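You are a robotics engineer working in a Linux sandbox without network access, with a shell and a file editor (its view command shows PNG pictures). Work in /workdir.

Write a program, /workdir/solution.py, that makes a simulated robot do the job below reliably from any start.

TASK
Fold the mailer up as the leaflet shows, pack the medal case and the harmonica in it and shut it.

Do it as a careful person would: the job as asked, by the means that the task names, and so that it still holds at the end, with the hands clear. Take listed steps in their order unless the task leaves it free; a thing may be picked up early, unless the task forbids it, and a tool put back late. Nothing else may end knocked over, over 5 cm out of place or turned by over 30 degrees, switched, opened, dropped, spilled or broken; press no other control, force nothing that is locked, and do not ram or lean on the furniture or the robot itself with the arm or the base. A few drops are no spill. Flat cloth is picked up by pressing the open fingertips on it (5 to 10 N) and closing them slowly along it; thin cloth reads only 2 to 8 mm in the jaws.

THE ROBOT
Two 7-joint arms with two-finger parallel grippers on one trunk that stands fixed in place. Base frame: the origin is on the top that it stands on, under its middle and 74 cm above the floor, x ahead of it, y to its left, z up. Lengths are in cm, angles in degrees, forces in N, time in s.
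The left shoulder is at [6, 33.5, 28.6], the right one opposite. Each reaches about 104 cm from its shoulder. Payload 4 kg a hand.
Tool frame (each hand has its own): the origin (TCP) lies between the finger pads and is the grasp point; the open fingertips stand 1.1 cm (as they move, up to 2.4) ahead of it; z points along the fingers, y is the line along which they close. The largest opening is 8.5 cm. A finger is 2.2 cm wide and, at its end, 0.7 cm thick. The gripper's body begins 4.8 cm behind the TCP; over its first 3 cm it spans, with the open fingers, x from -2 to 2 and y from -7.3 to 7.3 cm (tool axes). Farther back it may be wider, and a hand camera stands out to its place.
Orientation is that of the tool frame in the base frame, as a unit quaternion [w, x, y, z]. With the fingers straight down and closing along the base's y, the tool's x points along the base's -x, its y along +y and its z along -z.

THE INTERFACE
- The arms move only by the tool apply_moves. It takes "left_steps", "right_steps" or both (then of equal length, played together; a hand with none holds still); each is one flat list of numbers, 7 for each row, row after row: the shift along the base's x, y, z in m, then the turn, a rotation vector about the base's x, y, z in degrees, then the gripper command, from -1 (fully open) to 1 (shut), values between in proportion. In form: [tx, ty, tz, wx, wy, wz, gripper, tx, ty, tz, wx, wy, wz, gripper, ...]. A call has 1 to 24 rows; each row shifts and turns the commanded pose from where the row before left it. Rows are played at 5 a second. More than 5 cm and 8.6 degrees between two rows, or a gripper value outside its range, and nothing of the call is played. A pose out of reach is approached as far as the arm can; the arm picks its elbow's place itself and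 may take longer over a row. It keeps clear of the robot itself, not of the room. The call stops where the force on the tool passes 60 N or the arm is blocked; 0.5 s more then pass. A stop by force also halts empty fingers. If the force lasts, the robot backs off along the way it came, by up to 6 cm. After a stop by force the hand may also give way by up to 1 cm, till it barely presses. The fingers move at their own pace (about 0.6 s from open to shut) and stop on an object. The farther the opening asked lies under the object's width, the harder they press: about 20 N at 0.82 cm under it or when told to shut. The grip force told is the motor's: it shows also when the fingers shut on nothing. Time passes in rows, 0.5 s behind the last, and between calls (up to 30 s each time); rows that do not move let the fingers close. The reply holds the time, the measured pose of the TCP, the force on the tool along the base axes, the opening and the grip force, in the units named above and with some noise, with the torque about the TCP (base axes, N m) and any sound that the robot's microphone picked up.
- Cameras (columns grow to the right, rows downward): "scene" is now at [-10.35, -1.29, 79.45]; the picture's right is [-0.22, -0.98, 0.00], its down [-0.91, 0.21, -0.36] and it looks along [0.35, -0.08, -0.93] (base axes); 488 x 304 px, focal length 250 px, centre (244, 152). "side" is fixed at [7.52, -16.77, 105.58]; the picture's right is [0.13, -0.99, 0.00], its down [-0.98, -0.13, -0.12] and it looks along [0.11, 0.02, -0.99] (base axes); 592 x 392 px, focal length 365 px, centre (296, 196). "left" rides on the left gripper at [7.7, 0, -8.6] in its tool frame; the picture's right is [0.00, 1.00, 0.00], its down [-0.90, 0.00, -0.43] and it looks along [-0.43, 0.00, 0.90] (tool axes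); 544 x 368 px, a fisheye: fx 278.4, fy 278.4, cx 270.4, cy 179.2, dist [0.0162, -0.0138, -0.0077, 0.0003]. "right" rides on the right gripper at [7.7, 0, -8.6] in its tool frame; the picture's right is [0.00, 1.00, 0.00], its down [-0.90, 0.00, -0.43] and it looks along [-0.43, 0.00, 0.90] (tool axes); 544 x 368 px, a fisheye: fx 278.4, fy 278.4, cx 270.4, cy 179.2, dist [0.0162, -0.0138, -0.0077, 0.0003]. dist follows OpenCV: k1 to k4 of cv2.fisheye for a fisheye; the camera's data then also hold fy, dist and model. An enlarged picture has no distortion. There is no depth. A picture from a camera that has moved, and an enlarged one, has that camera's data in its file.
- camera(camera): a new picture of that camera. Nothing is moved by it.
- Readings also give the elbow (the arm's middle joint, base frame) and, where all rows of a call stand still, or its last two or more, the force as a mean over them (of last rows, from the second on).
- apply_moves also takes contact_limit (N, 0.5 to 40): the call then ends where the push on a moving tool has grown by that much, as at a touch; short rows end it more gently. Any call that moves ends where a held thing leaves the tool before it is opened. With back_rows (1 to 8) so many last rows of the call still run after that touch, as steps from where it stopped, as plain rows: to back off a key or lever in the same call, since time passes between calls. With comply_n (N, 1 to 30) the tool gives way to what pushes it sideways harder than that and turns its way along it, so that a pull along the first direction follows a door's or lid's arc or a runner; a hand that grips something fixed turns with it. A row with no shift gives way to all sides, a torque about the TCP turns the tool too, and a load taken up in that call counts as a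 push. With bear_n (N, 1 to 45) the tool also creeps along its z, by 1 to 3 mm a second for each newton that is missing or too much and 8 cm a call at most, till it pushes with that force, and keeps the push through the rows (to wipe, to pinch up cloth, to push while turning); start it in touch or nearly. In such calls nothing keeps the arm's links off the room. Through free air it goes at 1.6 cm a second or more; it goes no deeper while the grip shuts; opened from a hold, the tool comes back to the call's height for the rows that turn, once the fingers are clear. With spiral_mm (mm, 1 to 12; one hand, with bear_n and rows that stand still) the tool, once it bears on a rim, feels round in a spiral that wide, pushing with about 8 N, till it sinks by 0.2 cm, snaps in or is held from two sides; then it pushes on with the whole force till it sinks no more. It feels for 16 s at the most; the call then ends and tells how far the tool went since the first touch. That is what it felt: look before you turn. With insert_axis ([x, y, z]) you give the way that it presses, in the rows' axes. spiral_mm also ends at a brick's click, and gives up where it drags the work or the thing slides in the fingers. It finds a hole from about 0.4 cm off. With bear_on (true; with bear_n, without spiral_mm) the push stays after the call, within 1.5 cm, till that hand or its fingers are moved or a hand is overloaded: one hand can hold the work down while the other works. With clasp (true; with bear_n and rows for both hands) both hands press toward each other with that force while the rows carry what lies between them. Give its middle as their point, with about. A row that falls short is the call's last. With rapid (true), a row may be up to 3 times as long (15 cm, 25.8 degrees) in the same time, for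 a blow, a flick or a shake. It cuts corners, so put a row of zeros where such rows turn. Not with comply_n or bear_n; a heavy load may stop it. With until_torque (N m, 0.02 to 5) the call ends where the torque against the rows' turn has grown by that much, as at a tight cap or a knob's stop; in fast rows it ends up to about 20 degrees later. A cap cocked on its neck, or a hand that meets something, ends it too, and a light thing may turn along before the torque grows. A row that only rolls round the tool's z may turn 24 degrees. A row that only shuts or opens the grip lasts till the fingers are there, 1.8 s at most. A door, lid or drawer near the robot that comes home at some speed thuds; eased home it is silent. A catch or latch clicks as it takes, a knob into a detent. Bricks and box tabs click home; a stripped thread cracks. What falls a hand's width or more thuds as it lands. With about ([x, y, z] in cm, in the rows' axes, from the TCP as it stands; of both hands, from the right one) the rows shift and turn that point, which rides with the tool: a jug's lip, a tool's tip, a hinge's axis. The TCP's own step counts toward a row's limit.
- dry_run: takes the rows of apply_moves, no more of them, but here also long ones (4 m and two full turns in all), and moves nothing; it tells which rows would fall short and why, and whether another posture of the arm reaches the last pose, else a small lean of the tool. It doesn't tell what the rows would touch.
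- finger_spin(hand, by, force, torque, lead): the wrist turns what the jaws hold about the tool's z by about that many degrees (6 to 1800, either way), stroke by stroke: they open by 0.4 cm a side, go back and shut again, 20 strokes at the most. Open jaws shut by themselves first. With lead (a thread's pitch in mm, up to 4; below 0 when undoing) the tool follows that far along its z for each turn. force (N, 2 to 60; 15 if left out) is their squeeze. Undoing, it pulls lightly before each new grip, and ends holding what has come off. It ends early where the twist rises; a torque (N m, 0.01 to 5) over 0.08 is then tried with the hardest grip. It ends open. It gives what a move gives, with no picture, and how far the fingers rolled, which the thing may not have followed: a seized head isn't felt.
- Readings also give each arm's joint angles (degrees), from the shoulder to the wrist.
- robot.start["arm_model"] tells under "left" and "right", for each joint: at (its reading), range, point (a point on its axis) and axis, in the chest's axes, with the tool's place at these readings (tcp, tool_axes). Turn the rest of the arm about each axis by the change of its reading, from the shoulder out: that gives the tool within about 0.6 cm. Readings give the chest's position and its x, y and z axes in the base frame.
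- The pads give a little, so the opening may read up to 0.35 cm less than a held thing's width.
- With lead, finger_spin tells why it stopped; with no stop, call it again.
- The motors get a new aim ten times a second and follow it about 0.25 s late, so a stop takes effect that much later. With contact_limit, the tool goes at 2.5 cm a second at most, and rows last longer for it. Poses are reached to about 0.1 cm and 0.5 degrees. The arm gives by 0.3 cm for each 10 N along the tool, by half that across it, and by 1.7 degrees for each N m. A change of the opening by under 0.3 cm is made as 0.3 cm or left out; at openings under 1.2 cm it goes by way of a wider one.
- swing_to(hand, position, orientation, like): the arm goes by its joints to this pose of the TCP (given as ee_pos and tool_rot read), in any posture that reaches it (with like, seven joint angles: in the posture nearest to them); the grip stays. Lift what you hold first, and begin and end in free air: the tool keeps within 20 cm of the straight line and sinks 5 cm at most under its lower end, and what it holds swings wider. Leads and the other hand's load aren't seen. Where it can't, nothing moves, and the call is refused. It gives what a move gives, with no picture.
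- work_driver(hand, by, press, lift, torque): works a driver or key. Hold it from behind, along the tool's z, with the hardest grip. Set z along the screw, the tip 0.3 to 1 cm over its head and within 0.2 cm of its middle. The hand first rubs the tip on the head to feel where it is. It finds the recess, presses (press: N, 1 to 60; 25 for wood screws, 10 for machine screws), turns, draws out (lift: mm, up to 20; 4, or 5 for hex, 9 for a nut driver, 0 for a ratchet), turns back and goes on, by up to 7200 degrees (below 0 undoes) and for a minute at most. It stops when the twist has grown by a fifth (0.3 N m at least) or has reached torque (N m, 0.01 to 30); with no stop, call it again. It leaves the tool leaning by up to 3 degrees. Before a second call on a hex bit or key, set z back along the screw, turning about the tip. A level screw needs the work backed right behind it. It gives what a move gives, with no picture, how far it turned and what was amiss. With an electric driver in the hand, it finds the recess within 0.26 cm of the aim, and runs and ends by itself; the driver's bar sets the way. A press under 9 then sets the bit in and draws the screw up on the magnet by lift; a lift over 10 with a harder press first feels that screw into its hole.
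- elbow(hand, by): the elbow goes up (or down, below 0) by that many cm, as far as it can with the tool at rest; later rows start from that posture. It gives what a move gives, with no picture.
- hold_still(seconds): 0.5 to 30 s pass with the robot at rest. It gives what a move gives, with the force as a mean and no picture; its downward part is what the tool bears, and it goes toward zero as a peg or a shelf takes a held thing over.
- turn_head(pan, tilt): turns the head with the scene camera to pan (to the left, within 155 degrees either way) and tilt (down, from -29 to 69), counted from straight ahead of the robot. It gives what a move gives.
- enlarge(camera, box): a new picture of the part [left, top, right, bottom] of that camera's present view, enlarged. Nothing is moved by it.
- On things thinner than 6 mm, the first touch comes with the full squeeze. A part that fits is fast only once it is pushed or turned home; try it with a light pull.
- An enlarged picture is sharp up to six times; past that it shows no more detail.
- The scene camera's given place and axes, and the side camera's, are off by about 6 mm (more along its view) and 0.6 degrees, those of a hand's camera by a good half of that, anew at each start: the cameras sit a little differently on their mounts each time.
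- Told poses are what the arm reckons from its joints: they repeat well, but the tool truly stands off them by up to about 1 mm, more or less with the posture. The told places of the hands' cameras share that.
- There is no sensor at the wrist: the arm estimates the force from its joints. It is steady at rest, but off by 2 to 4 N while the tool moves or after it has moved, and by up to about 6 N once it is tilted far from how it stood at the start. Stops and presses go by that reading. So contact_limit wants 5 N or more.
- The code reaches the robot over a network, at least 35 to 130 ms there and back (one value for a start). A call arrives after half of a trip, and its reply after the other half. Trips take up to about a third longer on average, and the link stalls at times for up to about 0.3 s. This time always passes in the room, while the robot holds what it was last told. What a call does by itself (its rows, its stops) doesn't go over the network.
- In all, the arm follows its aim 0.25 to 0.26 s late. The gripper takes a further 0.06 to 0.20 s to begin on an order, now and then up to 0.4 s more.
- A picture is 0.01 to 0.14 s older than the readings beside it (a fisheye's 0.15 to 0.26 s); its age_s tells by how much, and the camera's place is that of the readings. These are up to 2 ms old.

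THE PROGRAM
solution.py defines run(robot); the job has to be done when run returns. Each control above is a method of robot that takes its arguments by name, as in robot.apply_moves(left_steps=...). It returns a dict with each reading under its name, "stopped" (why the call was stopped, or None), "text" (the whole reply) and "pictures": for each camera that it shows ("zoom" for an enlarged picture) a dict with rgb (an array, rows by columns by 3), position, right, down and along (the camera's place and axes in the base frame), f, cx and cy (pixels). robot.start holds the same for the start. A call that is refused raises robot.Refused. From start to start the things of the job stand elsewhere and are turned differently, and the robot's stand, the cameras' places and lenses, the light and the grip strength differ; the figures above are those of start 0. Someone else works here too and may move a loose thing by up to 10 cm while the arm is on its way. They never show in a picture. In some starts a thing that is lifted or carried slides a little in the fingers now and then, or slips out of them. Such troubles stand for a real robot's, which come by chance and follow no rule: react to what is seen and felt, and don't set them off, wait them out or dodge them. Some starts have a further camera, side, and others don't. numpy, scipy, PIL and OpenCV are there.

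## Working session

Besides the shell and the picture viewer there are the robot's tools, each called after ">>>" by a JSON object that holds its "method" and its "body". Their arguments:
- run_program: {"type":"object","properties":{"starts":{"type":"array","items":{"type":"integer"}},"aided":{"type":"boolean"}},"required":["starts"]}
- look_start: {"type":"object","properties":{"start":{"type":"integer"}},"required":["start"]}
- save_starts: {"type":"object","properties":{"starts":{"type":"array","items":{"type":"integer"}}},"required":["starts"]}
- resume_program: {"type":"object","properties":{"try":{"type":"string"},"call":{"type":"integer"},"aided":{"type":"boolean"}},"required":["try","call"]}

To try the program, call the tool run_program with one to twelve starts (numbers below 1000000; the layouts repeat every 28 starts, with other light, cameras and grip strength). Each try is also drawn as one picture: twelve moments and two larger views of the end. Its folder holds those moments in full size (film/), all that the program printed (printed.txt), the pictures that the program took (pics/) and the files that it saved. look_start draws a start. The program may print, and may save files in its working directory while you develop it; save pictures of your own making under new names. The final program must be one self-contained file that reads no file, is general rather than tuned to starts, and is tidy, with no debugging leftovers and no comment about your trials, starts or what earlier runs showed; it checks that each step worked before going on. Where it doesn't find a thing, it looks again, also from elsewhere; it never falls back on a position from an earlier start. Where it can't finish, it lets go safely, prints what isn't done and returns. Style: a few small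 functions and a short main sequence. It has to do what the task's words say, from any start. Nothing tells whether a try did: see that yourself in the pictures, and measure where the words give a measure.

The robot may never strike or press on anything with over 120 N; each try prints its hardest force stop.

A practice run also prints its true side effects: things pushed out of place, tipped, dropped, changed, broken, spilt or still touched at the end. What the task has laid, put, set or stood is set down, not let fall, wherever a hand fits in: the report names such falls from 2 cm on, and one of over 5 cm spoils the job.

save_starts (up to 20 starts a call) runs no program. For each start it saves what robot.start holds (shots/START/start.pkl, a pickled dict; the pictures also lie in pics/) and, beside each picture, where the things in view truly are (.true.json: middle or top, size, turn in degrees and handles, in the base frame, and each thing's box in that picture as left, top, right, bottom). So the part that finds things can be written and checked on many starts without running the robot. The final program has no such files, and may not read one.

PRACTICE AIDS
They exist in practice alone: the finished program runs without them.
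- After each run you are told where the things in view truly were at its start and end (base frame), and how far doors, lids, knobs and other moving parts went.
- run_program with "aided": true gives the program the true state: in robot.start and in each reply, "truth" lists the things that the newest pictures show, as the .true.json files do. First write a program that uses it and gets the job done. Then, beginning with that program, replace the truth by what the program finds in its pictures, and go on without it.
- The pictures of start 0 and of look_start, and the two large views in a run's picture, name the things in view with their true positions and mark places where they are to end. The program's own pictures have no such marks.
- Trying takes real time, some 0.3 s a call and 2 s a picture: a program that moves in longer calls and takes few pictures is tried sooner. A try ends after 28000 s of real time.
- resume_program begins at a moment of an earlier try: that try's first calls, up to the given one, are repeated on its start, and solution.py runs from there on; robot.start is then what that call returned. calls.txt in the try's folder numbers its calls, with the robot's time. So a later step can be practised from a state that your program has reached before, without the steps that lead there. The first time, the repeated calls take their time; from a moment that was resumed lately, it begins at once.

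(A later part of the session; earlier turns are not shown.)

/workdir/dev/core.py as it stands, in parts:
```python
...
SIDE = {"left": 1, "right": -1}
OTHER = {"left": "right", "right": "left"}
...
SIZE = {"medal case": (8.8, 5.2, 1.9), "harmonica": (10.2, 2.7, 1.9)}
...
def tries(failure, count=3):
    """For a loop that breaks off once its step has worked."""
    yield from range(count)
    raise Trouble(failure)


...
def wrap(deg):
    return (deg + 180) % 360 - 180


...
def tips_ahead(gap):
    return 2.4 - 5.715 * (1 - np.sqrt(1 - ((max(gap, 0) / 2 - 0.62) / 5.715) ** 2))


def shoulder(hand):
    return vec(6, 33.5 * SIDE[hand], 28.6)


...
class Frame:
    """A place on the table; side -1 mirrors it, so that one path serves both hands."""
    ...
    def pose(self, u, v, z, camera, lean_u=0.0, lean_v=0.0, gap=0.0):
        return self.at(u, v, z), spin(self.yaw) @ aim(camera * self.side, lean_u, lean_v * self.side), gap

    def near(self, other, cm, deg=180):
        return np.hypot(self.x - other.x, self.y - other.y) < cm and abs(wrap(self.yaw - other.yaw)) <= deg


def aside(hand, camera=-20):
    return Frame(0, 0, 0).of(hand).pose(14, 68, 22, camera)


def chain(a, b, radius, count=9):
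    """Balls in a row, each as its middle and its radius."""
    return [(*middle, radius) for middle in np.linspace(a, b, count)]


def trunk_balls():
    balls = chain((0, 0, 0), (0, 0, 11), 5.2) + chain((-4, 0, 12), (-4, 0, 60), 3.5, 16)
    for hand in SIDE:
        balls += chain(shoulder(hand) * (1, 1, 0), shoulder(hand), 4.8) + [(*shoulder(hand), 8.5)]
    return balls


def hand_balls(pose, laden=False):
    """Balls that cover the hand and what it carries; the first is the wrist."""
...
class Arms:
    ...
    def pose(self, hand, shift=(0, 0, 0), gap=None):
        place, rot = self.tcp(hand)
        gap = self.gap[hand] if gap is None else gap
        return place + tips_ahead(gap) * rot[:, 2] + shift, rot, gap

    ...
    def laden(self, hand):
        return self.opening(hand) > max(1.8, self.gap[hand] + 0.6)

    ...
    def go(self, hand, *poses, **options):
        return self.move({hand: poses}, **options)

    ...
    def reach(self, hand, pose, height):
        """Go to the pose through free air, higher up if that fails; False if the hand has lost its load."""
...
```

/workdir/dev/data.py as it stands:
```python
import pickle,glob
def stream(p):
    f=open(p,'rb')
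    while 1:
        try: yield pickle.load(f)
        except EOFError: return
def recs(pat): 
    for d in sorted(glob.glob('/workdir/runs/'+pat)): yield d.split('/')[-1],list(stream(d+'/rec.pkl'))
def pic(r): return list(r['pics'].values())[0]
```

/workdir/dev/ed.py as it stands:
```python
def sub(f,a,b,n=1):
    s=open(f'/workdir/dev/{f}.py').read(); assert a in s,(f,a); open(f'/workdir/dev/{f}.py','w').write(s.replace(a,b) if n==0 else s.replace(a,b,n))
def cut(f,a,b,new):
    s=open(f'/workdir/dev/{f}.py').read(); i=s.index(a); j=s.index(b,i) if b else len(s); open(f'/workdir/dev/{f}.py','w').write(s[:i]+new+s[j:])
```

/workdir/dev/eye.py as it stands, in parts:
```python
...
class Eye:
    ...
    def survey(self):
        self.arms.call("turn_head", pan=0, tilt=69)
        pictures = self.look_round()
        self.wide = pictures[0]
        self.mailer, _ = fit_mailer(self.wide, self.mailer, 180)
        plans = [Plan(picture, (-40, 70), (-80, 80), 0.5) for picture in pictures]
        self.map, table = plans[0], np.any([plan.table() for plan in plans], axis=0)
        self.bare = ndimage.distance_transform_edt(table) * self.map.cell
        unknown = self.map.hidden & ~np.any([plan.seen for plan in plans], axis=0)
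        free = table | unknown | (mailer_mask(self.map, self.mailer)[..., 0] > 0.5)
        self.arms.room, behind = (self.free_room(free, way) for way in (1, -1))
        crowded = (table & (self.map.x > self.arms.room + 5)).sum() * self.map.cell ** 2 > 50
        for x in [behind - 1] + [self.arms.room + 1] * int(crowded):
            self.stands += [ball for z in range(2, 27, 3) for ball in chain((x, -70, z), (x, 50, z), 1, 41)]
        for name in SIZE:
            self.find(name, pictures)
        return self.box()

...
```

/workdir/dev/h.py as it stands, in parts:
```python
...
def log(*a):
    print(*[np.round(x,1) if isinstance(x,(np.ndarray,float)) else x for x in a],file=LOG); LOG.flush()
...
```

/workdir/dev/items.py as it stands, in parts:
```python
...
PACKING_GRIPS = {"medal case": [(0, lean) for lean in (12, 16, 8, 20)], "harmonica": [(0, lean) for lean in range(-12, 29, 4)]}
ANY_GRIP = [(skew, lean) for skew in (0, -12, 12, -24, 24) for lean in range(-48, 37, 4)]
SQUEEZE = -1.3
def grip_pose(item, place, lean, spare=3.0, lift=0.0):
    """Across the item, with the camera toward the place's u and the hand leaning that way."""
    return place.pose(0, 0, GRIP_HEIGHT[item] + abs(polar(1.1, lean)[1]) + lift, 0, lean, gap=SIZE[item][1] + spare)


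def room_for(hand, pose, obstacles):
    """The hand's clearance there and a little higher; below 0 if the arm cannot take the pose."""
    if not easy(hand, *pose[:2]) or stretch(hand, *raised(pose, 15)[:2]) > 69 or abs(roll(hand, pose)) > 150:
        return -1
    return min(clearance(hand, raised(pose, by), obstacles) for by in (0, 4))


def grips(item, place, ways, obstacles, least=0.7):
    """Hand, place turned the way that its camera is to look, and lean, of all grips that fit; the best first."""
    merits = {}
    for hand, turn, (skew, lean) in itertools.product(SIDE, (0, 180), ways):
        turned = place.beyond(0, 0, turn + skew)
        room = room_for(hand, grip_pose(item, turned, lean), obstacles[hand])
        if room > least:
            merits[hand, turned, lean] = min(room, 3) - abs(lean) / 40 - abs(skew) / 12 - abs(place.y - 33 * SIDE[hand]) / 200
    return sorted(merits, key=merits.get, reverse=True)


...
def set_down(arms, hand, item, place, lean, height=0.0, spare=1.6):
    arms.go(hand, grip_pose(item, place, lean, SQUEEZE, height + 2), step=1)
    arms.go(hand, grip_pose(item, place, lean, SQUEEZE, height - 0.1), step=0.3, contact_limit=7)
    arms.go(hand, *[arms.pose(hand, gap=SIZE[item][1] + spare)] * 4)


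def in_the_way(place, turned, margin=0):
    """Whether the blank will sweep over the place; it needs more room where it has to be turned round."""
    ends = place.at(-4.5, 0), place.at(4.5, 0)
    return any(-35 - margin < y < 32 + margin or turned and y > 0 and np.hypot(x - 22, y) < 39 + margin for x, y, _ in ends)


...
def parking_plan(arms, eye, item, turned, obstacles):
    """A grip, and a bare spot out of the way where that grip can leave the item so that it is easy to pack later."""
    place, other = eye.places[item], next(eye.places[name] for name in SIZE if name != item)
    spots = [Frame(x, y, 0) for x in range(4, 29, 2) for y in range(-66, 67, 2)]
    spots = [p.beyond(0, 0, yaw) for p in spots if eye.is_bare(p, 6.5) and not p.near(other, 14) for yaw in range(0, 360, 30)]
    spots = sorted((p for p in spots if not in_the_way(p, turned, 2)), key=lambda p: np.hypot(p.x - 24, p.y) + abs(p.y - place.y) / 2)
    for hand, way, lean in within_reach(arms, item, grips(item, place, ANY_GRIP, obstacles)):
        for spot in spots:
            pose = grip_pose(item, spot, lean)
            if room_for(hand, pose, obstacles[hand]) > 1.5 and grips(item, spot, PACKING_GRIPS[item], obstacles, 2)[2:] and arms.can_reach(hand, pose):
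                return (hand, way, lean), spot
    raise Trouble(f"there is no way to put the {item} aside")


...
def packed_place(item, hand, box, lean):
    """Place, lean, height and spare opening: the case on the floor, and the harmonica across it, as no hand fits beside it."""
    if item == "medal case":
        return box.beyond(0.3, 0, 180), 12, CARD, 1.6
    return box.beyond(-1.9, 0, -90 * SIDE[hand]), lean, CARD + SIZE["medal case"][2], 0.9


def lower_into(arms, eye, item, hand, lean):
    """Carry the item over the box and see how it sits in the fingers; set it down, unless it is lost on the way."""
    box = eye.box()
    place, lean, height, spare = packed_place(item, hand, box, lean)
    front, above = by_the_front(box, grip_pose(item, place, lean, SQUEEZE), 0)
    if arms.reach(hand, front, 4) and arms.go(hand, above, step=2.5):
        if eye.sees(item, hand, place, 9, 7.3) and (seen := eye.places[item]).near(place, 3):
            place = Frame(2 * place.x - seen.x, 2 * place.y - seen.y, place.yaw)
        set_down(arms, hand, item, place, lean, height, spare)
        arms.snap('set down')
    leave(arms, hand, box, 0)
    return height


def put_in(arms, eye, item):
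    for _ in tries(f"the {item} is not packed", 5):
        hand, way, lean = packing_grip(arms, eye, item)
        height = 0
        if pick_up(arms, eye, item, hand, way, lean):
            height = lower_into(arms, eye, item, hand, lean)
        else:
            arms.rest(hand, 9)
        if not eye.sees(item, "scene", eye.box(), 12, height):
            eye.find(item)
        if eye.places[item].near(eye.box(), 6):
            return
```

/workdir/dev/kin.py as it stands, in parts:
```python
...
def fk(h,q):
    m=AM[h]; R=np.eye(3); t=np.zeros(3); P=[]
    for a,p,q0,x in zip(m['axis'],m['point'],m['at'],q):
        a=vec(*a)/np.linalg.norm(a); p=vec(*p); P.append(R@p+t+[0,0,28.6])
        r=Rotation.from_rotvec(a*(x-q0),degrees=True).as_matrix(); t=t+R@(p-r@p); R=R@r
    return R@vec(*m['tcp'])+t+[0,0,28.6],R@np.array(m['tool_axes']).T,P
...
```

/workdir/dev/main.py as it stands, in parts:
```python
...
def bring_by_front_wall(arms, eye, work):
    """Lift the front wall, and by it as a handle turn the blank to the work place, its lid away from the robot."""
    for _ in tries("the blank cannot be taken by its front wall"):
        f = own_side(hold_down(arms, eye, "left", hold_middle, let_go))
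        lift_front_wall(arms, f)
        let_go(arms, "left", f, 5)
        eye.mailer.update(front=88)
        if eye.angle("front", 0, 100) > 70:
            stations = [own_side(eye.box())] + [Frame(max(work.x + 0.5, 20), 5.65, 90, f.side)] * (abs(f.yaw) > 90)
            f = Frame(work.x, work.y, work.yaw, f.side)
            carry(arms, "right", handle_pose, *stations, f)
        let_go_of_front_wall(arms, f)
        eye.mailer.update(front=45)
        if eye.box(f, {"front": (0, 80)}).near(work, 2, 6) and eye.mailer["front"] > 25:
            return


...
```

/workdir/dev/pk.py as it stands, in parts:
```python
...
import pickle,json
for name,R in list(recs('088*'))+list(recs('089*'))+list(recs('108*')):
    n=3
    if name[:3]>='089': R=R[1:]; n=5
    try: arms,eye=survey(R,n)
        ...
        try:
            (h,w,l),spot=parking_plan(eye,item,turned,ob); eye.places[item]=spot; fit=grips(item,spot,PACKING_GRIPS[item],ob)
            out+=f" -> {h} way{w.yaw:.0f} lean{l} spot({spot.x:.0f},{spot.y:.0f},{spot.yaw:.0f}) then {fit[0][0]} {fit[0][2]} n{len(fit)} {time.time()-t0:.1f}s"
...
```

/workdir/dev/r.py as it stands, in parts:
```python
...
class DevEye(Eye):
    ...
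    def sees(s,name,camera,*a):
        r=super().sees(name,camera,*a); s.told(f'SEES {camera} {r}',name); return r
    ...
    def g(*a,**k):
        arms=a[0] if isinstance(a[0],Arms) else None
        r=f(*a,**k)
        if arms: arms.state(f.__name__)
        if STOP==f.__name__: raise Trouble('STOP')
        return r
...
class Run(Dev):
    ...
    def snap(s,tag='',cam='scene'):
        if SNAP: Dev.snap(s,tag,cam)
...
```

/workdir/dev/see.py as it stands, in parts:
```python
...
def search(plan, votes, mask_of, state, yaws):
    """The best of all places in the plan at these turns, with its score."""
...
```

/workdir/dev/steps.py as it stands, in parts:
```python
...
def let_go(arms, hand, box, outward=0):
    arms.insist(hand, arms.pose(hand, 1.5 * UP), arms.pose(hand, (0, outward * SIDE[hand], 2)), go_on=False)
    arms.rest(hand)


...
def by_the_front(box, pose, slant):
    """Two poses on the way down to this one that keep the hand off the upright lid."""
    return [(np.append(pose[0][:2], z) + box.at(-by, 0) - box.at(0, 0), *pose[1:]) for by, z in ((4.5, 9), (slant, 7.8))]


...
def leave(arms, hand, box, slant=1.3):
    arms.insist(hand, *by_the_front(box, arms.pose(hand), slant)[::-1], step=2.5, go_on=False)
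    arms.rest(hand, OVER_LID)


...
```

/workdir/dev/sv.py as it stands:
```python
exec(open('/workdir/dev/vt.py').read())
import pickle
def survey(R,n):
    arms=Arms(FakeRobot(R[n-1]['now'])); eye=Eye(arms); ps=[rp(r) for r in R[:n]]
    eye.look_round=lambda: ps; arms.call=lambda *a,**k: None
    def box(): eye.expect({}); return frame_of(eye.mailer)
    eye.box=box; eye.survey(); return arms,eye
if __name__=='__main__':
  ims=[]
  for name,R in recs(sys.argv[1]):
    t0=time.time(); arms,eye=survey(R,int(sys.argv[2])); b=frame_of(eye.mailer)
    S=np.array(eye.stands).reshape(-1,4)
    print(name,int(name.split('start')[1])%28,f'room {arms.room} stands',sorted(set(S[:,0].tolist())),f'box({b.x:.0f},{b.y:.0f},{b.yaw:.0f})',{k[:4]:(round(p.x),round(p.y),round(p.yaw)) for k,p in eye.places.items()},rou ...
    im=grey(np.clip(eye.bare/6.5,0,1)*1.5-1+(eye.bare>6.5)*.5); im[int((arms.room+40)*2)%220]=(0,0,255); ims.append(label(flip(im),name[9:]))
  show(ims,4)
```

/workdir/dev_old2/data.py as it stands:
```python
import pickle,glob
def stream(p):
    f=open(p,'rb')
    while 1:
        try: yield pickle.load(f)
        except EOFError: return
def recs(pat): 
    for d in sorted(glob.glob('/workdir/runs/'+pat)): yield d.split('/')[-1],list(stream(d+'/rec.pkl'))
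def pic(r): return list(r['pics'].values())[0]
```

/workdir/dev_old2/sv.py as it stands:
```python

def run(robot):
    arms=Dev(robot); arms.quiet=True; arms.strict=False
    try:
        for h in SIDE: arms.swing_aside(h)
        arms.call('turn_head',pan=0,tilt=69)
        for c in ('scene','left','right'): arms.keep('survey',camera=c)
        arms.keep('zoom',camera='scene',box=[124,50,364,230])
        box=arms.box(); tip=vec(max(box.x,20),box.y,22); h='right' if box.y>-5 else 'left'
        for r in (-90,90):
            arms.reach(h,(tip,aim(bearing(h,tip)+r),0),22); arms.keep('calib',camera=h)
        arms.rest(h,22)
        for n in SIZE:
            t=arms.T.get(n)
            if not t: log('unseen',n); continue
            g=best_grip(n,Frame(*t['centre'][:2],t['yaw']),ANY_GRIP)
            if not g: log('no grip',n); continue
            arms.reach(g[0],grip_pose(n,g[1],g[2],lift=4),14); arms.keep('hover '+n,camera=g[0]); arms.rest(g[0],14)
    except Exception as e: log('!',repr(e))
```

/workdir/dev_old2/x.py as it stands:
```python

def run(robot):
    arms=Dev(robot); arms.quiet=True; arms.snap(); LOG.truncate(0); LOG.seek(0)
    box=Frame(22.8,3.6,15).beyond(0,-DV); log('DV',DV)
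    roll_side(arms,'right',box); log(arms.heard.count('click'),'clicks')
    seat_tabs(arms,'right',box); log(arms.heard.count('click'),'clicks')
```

>>> {"method": "run_program", "body": {"starts": [47], "aided": true}}

```text
start 47: the program ran to its end; ended at 48 s after 23 calls; force stops 0; side effects: none; picture: runs/111_start47/film.png
truly, at the start (base frame, cm): mailer middle [20.2, -0.4, 0.2], turned 63.0 degrees; medal case middle [16.4, -39.7, 1.0], turned -122.0 degrees; mailer inside top [19.9, -0.2, 0.3], turned 63.0 degrees; harmonica middle [28.0, 41.8, 1.0], turned 156.0 degrees; mailer right inner wall middle [29.1, 16.8, 0.2], turned to 0.0 degrees (shut 90.0, open 0.0); mailer right wall top middle [27.5, 13.8, 0.2], turned to 0.0 degrees (shut 90.0, open 0.0); mailer right front ear middle [33.2, 5.8, 0.2], turned to -0.0 degrees (shut 90.0, open 0.0); mailer right outer wall middle [25.9, 10.7, 0.2], turned to -0.0 degrees (shut 90.0, open 0.0); mailer front wall middle [28.0, -4.4, 0.2], turned to 0.0 degrees (shut 90.0, open 0.0); mailer right back ear middle [17.8, 13.8, 0.2], turned to 0.0 degrees (shut 90.0, open 0.0); mailer left front ear middle [22.7, -14.6, 0.2], turned to -0.0 degrees (shut 90.0, open 0.0); mailer right lid wing middle [9.5, 16.9, 0.2], turned to 0.0 degrees (shut 90.0, open 0.0); mailer left outer wall middle [14.5, -11.6, 0.2], turned to -0.0 degrees (shut 90.0, open 0.0); mailer back wall middle [12.4, 3.6, 0.2], turned to -0.0 degrees (shut 90.0, open 0.0); mailer left wall top middle [12.9, -14.7, 0.2], turned to 0.0 degrees (shut 90.0, open 0.0); mailer left inner wall middle [11.4, -17.7, 0.2], turned to 0.0 degrees (shut 90.0, open 0.0)
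truly, at the end (base frame, cm): mailer middle [20.2, -0.4, 0.2], turned 63.0 degrees; medal case middle [16.4, -39.7, 1.0], turned -122.0 degrees; mailer inside top [19.9, -0.2, 0.3], turned 63.0 degrees; harmonica middle [28.0, 41.8, 1.0], turned 156.0 degrees; fan vane middle [-1.5, -66.3, 3.0], turned 90.0 degrees; fan vane middle [-1.5, -78.7, 3.0], turned -90.0 degrees; fan vane middle [-8.5, -66.3, 3.0], turned 90.0 degrees; vane holder middle [-8.5, -72.5, 1.3], turned 90.0 degrees; fan vane middle [-8.5, -78.7, 3.0], turned -90.0 degrees; fan vane middle [-15.5, -66.3, 3.0], turned 90.0 degrees; fan vane middle [-15.5, -78.7, 3.0], turned -90.0 degrees; pyramid base middle [-6.0, -100.0, 1.1], turned 90.0 degrees
truly, parts that move: mailer right inner wall turns from 90 (shut) to 0 (open) degrees: 0 at the start, 0 to 0 on the way, 0 at the end; mailer right wall top turns from 90 (shut) to 0 (open) degrees: 0 at the start, 0 to 0 on the way, 0 at the end; mailer right front ear turns from 90 (shut) to 0 (open) degrees: -0 at the start, -0 to -0 on the way, -0 at the end; mailer right outer wall turns from 90 (shut) to 0 (open) degrees: -0 at the start, -0 to -0 on the way, -0 at the end; mailer front wall turns from 90 (shut) to 0 (open) degrees: 0 at the start, 0 to 0 on the way, 0 at the end; mailer right back ear turns from 90 (shut) to 0 (open) degrees: 0 at the start, 0 to 0 on the way, 0 at the end; mailer left front ear turns from 90 (shut) to 0 (open) degrees: -0 at the start, -0 to -0 on the way, -0 at the end; mailer right lid wing turns from 90 (shut) to 0 (open) degrees: 0 at the start, 0 to 0 on the way, 0 at the end
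```

```bash
cd /workdir; dev/lg | cut -c1-700; echo > dev/x.py; dev/mk model see eye items steps lid main r x
```

```text
#4 t10 clear_arms box=(20.2,-0.4,153.0,0) meda=(16.4,-39.7,1.0,-122.0,0) harm=(28.0,41.8,1.0,156.0,0)
#21 t40 FIND meda (17.1,-39.6,58) err(0.65,0.12,0.5) z1.0 tilt0
#21 t40 FIND harm (29.2,42.8,156) err(1.20,1.02,0.0) z1.0 tilt0
room 37.0 stands 369
left 58.5 20 True 0.9 every row is in reach
DONE 40.3 cpu 8.7
```

```bash
cd /workdir && cat > /tmp/d.py <<'E'
exec(open('/workdir/dev/vt.py').read())
exec(open('/workdir/dev/kin.py').read())
import re,glob
T=np.array(trunk_balls())
names=['wrist','25','17','10','cam','rear']+['tip','fin','link','vis']*2
seen=set()
for f in sorted(glob.glob('/workdir/runs/*/log.txt')):
    for l in open(f):
        m=re.search(r"([lr])\[([-\d., ]+)\] F\S+ \S+ \S+ g([\d.]+) j([-\d,]+) .*meet the robot's body; short by ([\d.]+)",l)
        if m:
            h={'l':'left','r':'right'}[m[1]]; q=np.array(m[4].split(','),float); p,R,P=fk(h,q); g=float(m[3])
            key=(f,*np.round(p/3))
            if key in seen: continue
            seen.add(key)
            b=hand_balls((p+tips_ahead(g)*R[:,2],R,g)); d=cdist(b[:,:3],T[:,:3])-b[:,3:]-T[:,3]; i,j=np.unravel_index(d.argmin(),d.shape)
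            print(f.split('/')[3],h,m[2],'short',m[5],names[i],np.round(b[i,:3],1),'vs',np.round(T[j],1),round(d.min(),1),'elbow',np.round(P[3]))
E
python3 /tmp/d.py
```

```text
088_start241 right 12.5, -26.4, 14.1 short 1.9 cam [ 13.4 -24.9  28.4] vs [  6.  -33.5  28.6   8.5] 0.2 elbow [ 21. -37.  68.]
099_start2 left 8.3, -7.5, 0.1 short 0.7 link [ 3.3 -7.   8.7] vs [0.  0.  8.2 5.2] 0.5 elbow [-3.  5. 59.]
105_start2 left 8.2, -7.5, -0.0 short 0.7 link [ 3.  -7.3  8.5] vs [0.  0.  8.2 5.2] 0.6 elbow [13.  6. 60.]
106_start2 left 8.2, -7.4, 0.1 short 0.7 link [ 2.8 -7.   8.8] vs [0.  0.  8.2 5.2] 0.3 elbow [12.  6. 60.]
108_start13 left 8.8, -7.2, -0.1 short 0.4 link [ 3.5 -7.   8.6] vs [0.  0.  8.2 5.2] 0.6 elbow [24.  7. 56.]
108_start13 right -0.3, -5.4, 20.1 short 1.5 link [-1.3 -0.  29. ] vs [-4.   0.  28.   3.5] -2.8 elbow [  8. -30.  71.]
108_start13 right -0.3, -5.4, 20.1 short 1.5 link [-1.6 -0.8 28.7] vs [-4.   0.  28.   3.5] -3.0 elbow [  7. -31.  71.]
108_start3 left 4.0, -8.5, -0.3 short 1.0 rear [ 3.9 -4.8 11.8] vs [ 0.   0.  11.   5.2] -1.6 elbow [ 8.  5. 60.]
109_start13 left 10.8, -7.5, 0.0 short 0.4 fin [ 4.8 -5.7  4.9] vs [0.  0.  5.5 5.2] 0.4 elbow [15.  6. 60.]
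109_start47 left 17.7, -38.5, 8.0 short 3.5 fin [ 13.8 -34.1  12.5] vs [  6.  -33.5  14.3   4.8] 1.4 elbow [19. -1. 50.]
109_start9 left 13.2, -1.5, 0.2 short 0.2 fin [ 7.1 -2.2  5.4] vs [0.  0.  5.5 5.2] 0.4 elbow [16.  9. 62.]
109_start9 left 13.1, -1.6, 0.3 short 0.6 fin [ 7.2 -1.4  5.1] vs [0.  0.  5.5 5.2] 0.3 elbow [17.  9. 61.]
110_start47 left 17.7, -38.5, 8.1 short 3.5 fin [ 12.8 -33.8  12.8] vs [  6.  -33.5  14.3   4.8] 0.4 elbow [19. -1. 50.]
```

```bash
cd /workdir && python3 - <<'E'
exec(open('/workdir/dev/ed.py').read())
sub('items','obstacles, least=0.7)','obstacles, least=1.6)')
sub('items','obstacles[hand]) > 1.5 and','obstacles[hand]) > 1.8 and')
sub('main','let_go(arms, "left", f, 5)','let_go(arms, "left", f, 5 * (abs(f.yaw) < 90))')
cut('items','def lower_into','def put_in','''def lower_into(arms, eye, item, hand, lean):
    """Carry the item over the box and see how it sits in the fingers; set it down, unless it is lost on the way."""
    for _ in tries("the box does not stand still"):
        box = eye.box()
        place, lean, height, spare = packed_place(item, hand, box, lean)
        front, above = by_the_front(box, grip_pose(item, place, lean, SQUEEZE), 0)
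        if not arms.reach(hand, front, 9 if arms.pose(hand)[0][2] > 8 else 4) or eye.box().near(box, 0.6, 3):
            break
    if arms.laden(hand) and arms.go(hand, above, step=2.5):
        if eye.sees(item, hand, place, 9, 7.3) and (seen := eye.places[item]).near(place, 3):
            place = Frame(2 * place.x - seen.x, 2 * place.y - seen.y, place.yaw)
        set_down(arms, hand, item, place, lean, height, spare)
        arms.snap('set down')
    leave(arms, hand, box, 0)
    return height


''')
sub('items',"9 if arms.pose(hand)[0][2] > 8 else 4","4")
E
sed -i 's/(h,w,l),spot=parking_plan(eye/arms.can_reach=lambda *a:True; (h,w,l),spot=parking_plan(arms,eye/' dev/pk.py; sed -i "s/+list(recs('108\*'))/+list(recs('108*'))+list(recs('109*'))/; s/R=R\[1:\]; n=5/R=[r for r in R if isinstance(r['tag'],list)] if name[:3]>'089' else R[1:]; n=5/" dev/pk.py; python3 dev/pk.py | paste - - - | sed 's/\s\+/ /g' | cut -c1-260
```

```text
6 room 37.5 st[-9.75] box(24,20,145) meda (8,-11,44) -> left way56 lean-8 spot(16,54,-150) then left 8 n4 0.5s harm (1,56,82) stays left lean8
9 room 42.5 st[-7.5, 43.5] box(13,-1,-10) meda (18,30,5) -> left way5 lean28 spot(16,52,30) then left 12 n3 0.9s harm (17,-35,106) FAIL 15
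11 room 43.0 st[-7.0, 44.0] box(14,-12,7) meda (11,16,145) -> right way145 lean-8 spot(28,-40,-150) then right 8 n4 1.2s harm (5,-48,44) FAIL 0
13 room 36.5 st[-14.0, 37.5] box(3,-16,8) meda (16,9,24) -> left way24 lean-4 spot(14,58,-180) then left 8 n4 1.1s harm (18,-37,108) -> right way108 lean-32 spot(16,-50,60) then right 20 n3 0.5s
17 room 36.5 st[-14.5] box(23,5,-154) meda (8,-23,17) -> right way-163 lean-40 spot(28,-40,-150) then right 8 n4 0.4s harm (25,40,98) -> right way98 lean-20 spot(14,-48,150) then right 20 n3 1.0s
18 room 35.5 st[-14.5] box(21,26,-161) meda (15,-7,168) -> right way-12 lean0 spot(16,-58,0) then right 8 n4 0.5s harm (16,59,149) stays left lean0
22 room 20.0 st[-25.0] box(6,17,-178) meda (13,-18,23) -> right way23 lean24 spot(12,-52,-60) then right 12 n3 1.5s harm (0,53,175) stays left lean20
24 room 34.5 st[-16.0] box(19,17,157) meda (27,-13,122) -> right way122 lean0 spot(16,-58,0) then right 8 n4 0.5s harm (16,59,141) stays left lean0
26 room 36.0 st[-14.5] box(17,-6,153) meda (19,-50,2) stays right lean16 harm (17,27,37) -> right way25 lean12 spot(26,-38,0) then right 12 n5 0.8s
088_start391 the harmonica is not seen 2 room 37.5 st[-6.5] box(11,-15,9) meda (23,13,62) -> left way62 lean0 spot(16,58,0) then left 8 n4 0.7s
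 harm (21,-47,130) stays right lean12 4 room 37.0 st[-12.5] box(21,22,165) meda (20,-15,160) -> left way160 lean0 spot(12,60,0) then left 8 n8 0.6s
 harm (25,53,154) stays left lean0 19 room 37.5 st[-13.5] box(20,-1,153) meda (16,-40,58) -> right way34 lean36 spot(28,-42,0) then right 8 n4 0.4s
 harm (28,41,156) stays left lean-8 0 room 30.5 st[-19.0] box(16,2,-166) meda (20,-32,-6) -> right way-6 lean24 spot(22,-46,-60) then right 12 n3 0.5s
 harm (-0,18,18) -> right way6 lean32 spot(8,-50,-120) then right 20 n3 1.9s 13 room 32.5 st[-13.5, 33.5] box(2,-16,8) meda (16,9,24) -> left way24 lean0 spot(10,60,0) then left 8 n8 0.8s
 harm (19,-37,107) -> right way107 lean-32 spot(20,-50,60) then right 20 n3 0.5s 22 room 22.0 st[-25.5] box(7,18,-179) meda (14,-18,23) -> right way23 lean20 spot(12,-52,-60) then right 12 n3 1.2s
 harm (-1,53,-5) stays left lean20 3 room 37.0 st[-5.5, 38.0] box(13,-17,3) meda (18,20,79) -> left way79 lean-24 spot(24,46,-90) then left 12 n3 2.5s
 harm (26,-45,135) -> right way111 lean-12 spot(18,-50,90) then right -12 n6 1.1s 0 room 31.0 st[-19.0] box(16,2,-166) meda (20,-32,174) -> right way-6 lean24 spot(22,-46,-60) then right 12 n3 0.5s
 harm (-0,18,19) -> right way7 lean36 spot(8,-50,-120) then right 20 n3 1.6s 13 room 36.5 st[-14.0, 37.5] box(2,-16,8) meda (16,9,24) -> left way24 lean0 spot(10,60,0) then left 8 n8 0.8s
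 harm (19,-37,107) -> right way107 lean-32 spot(28,-46,60) then right -12 n6 0.5s 19 room 37.5 st[-13.5] box(21,0,152) meda (17,-40,58) -> right way-134 lean-48 spot(28,-40,-150) then right 8 n4 0.4s
 harm (29,43,157) stays left lean-4 9 room 44.5 st[-9.0, 45.5] box(15,-2,-9) meda (19,29,4) -> right way4 lean8 spot(28,-42,0) then right 8 n4 0.6s
 harm (16,-34,107) -> right way107 lean-48 spot(24,42,90) then left 20 n3 0.5s 
```

```bash
cd /workdir && python3 - <<'E'
exec(open('/workdir/dev/ed.py').read())
sub('items','grips(item, place, ANY_GRIP, obstacles))','grips(item, place, ANY_GRIP, obstacles, 0.7))')
sub('eye','''        for x in [behind - 1] + [self.arms.room + 1] * int(crowded):
            self.stands += [ball for z in range(2, 27, 3) for ball in chain((x, -70, z), (x, 50, z), 1, 41)]
''','''        x = self.arms.room + 1 if crowded else behind - 1
        self.stands = [ball for z in range(2, 27, 3) for ball in chain((x, -70, z), (x, 50, z), 1, 41)]
''')
E
cat > /tmp/e.py <<'E'
exec(open('/workdir/dev/vt.py').read())
import glob,json
class A: can_reach=lambda *a:True
aside_b={h:[*hand_balls(aside(h)),*chain(hand_balls(aside(h))[0,:3],(10,40*SIDE[h],70),5),*chain((10,40*SIDE[h],70),shoulder(h),6)] for h in SIDE}
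for s in range(28):
    T={}
    for f in glob.glob(f'/workdir/shots/{s}/pics/*.true.json'):
        d=json.load(open(f)); d=d if isinstance(d,list) else d.get('things',d)
        for t in d: T[t['name']]=t
    rev=s in(2,3,9,11,13,14); x=38 if rev else -19 if s in(0,) else -12
    ob={h:np.array(trunk_balls()+aside_b[OTHER[h]]+[b for z in range(2,27,3) for b in chain((x,-70,z),(x,50,z),1,41)]) for h in SIDE}
    out=f'{s}'
    for it in SIZE:
        if it not in T: out+=f' | {it[:4]} unseen'; continue
        p=Frame(*T[it]['centre'][:2],T[it]['yaw']); g=grips(it,p,ANY_GRIP,ob,.7); f=grips(it,p,PACKING_GRIPS[it],ob)
        out+=f" | {it[:4]} ({p.x:.0f},{p.y:.0f},{p.yaw:.0f}) "+(f"fit {f[0][0]} {f[0][2]} r{room_for(f[0][0],grip_pose(it,*f[0][1:]),ob[f[0][0]]):.1f}" if f and not in_the_way(p,not rev) else f"n{len(g)} "+(f"{g[0][0]} sk{wrap(2*(g[0][1].yaw-p.yaw))/2:.0f} l{g[0][2]} r{room_for(g[0][0],grip_pose(it,*g[0][1:]),ob[g[0][0]]):.1f}" if g else 'NONE'))
    print(out)
E
python3 /tmp/e.py
```

```text
0 | meda (20,-33,-5) n27 right sk0 l24 r5.9 | harm (1,18,19) n67 left sk0 l-24 r3.2
1 | meda (17,-24,47) n115 left sk0 l4 r3.1 | harm (22,47,9) fit left 12 r6.5
2 | meda (23,13,61) n251 left sk0 l0 r6.5 | harm (21,-47,-51) fit right 12 r6.4
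3 | meda (18,22,78) n127 right sk0 l-4 r2.9 | harm (25,-43,-44) n27 right sk-12 l-12 r4.4
4 | meda (20,-16,160) n253 left sk0 l0 r6.5 | harm (25,52,-23) fit left 0 r6.7
5 | meda (22,-10,7) n324 right sk0 l0 r6.5 | harm (21,53,-167) fit left -8 r6.8
6 | meda (7,-11,-136) n107 left sk0 l8 r1.1 | harm (2,56,-98) fit left 8 r6.6
7 | meda (15,-20,-43) n146 left sk0 l0 r3.4 | harm (23,51,-155) fit left 4 r6.5
8 | meda (24,-39,-22) fit right 16 r6.4 | harm (20,24,38) n155 right sk0 l0 r4.5
9 | meda (18,29,4) n31 right sk0 l8 r3.4 | harm (17,-35,-72) n17 right sk0 l-40 r2.8
10 | meda (20,-38,-43) n30 right sk0 l24 r5.7 | harm (2,24,167) n10 left sk-24 l-48 r1.7
11 | meda (11,17,-35) n175 right sk0 l0 r4.4 | harm (5,-48,44) fit right 24 r5.7
12 | meda (24,-40,-126) n87 right sk0 l-28 r5.6 | harm (9,21,173) n94 right sk0 l20 r3.0
13 | meda (16,8,24) n239 left sk0 l0 r6.5 | harm (18,-38,-71) n28 right sk0 l32 r5.1
14 | meda (16,14,-167) n171 right sk0 l0 r6.5 | harm (20,-53,141) fit right 4 r6.5
15 | meda (23,-36,-132) n106 right sk0 l-24 r5.8 | harm (17,21,11) n183 right sk0 l0 r3.4
16 | meda (10,-7,75) n35 left sk12 l20 r2.7 | harm (18,50,-7) fit left 16 r6.2
17 | meda (8,-23,16) n55 right sk0 l-40 r1.5 | harm (25,41,-83) n108 left sk0 l-24 r5.8
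18 | meda (16,-7,168) n305 right sk0 l0 r3.0 | harm (16,59,148) fit left 0 r6.7
19 | meda (16,-40,-122) n36 right sk-12 l-48 r2.4 | harm (28,42,156) fit left -8 r6.6
20 | meda (5,-19,-76) n20 left sk0 l-4 r1.0 | harm (19,32,33) n27 left sk0 l28 r5.5
21 | meda (11,-14,7) n200 left sk0 l0 r5.2 | harm (18,51,-85) fit left -12 r6.5
22 | meda (14,-18,-157) n184 left sk0 l0 r4.3 | harm (-0,54,-5) n42 left sk12 l-40 r4.3
23 | meda (25,-14,-23) n350 right sk0 l0 r6.5 | harm (16,61,127) fit left 0 r6.8
24 | meda (29,-12,-60) n308 right sk0 l0 r6.5 | harm (16,59,-40) fit left 0 r6.7
25 | meda (24,-28,-83) n137 left sk0 l0 r5.7 | harm (15,34,-76) n22 left sk12 l-44 r1.0
26 | meda (19,-50,2) fit right 12 r6.2 | harm (16,27,38) n35 left sk0 l-40 r3.9
27 | meda (4,-18,107) n19 left sk0 l-4 r0.9 | harm (29,53,93) fit left 0 r6.8
```

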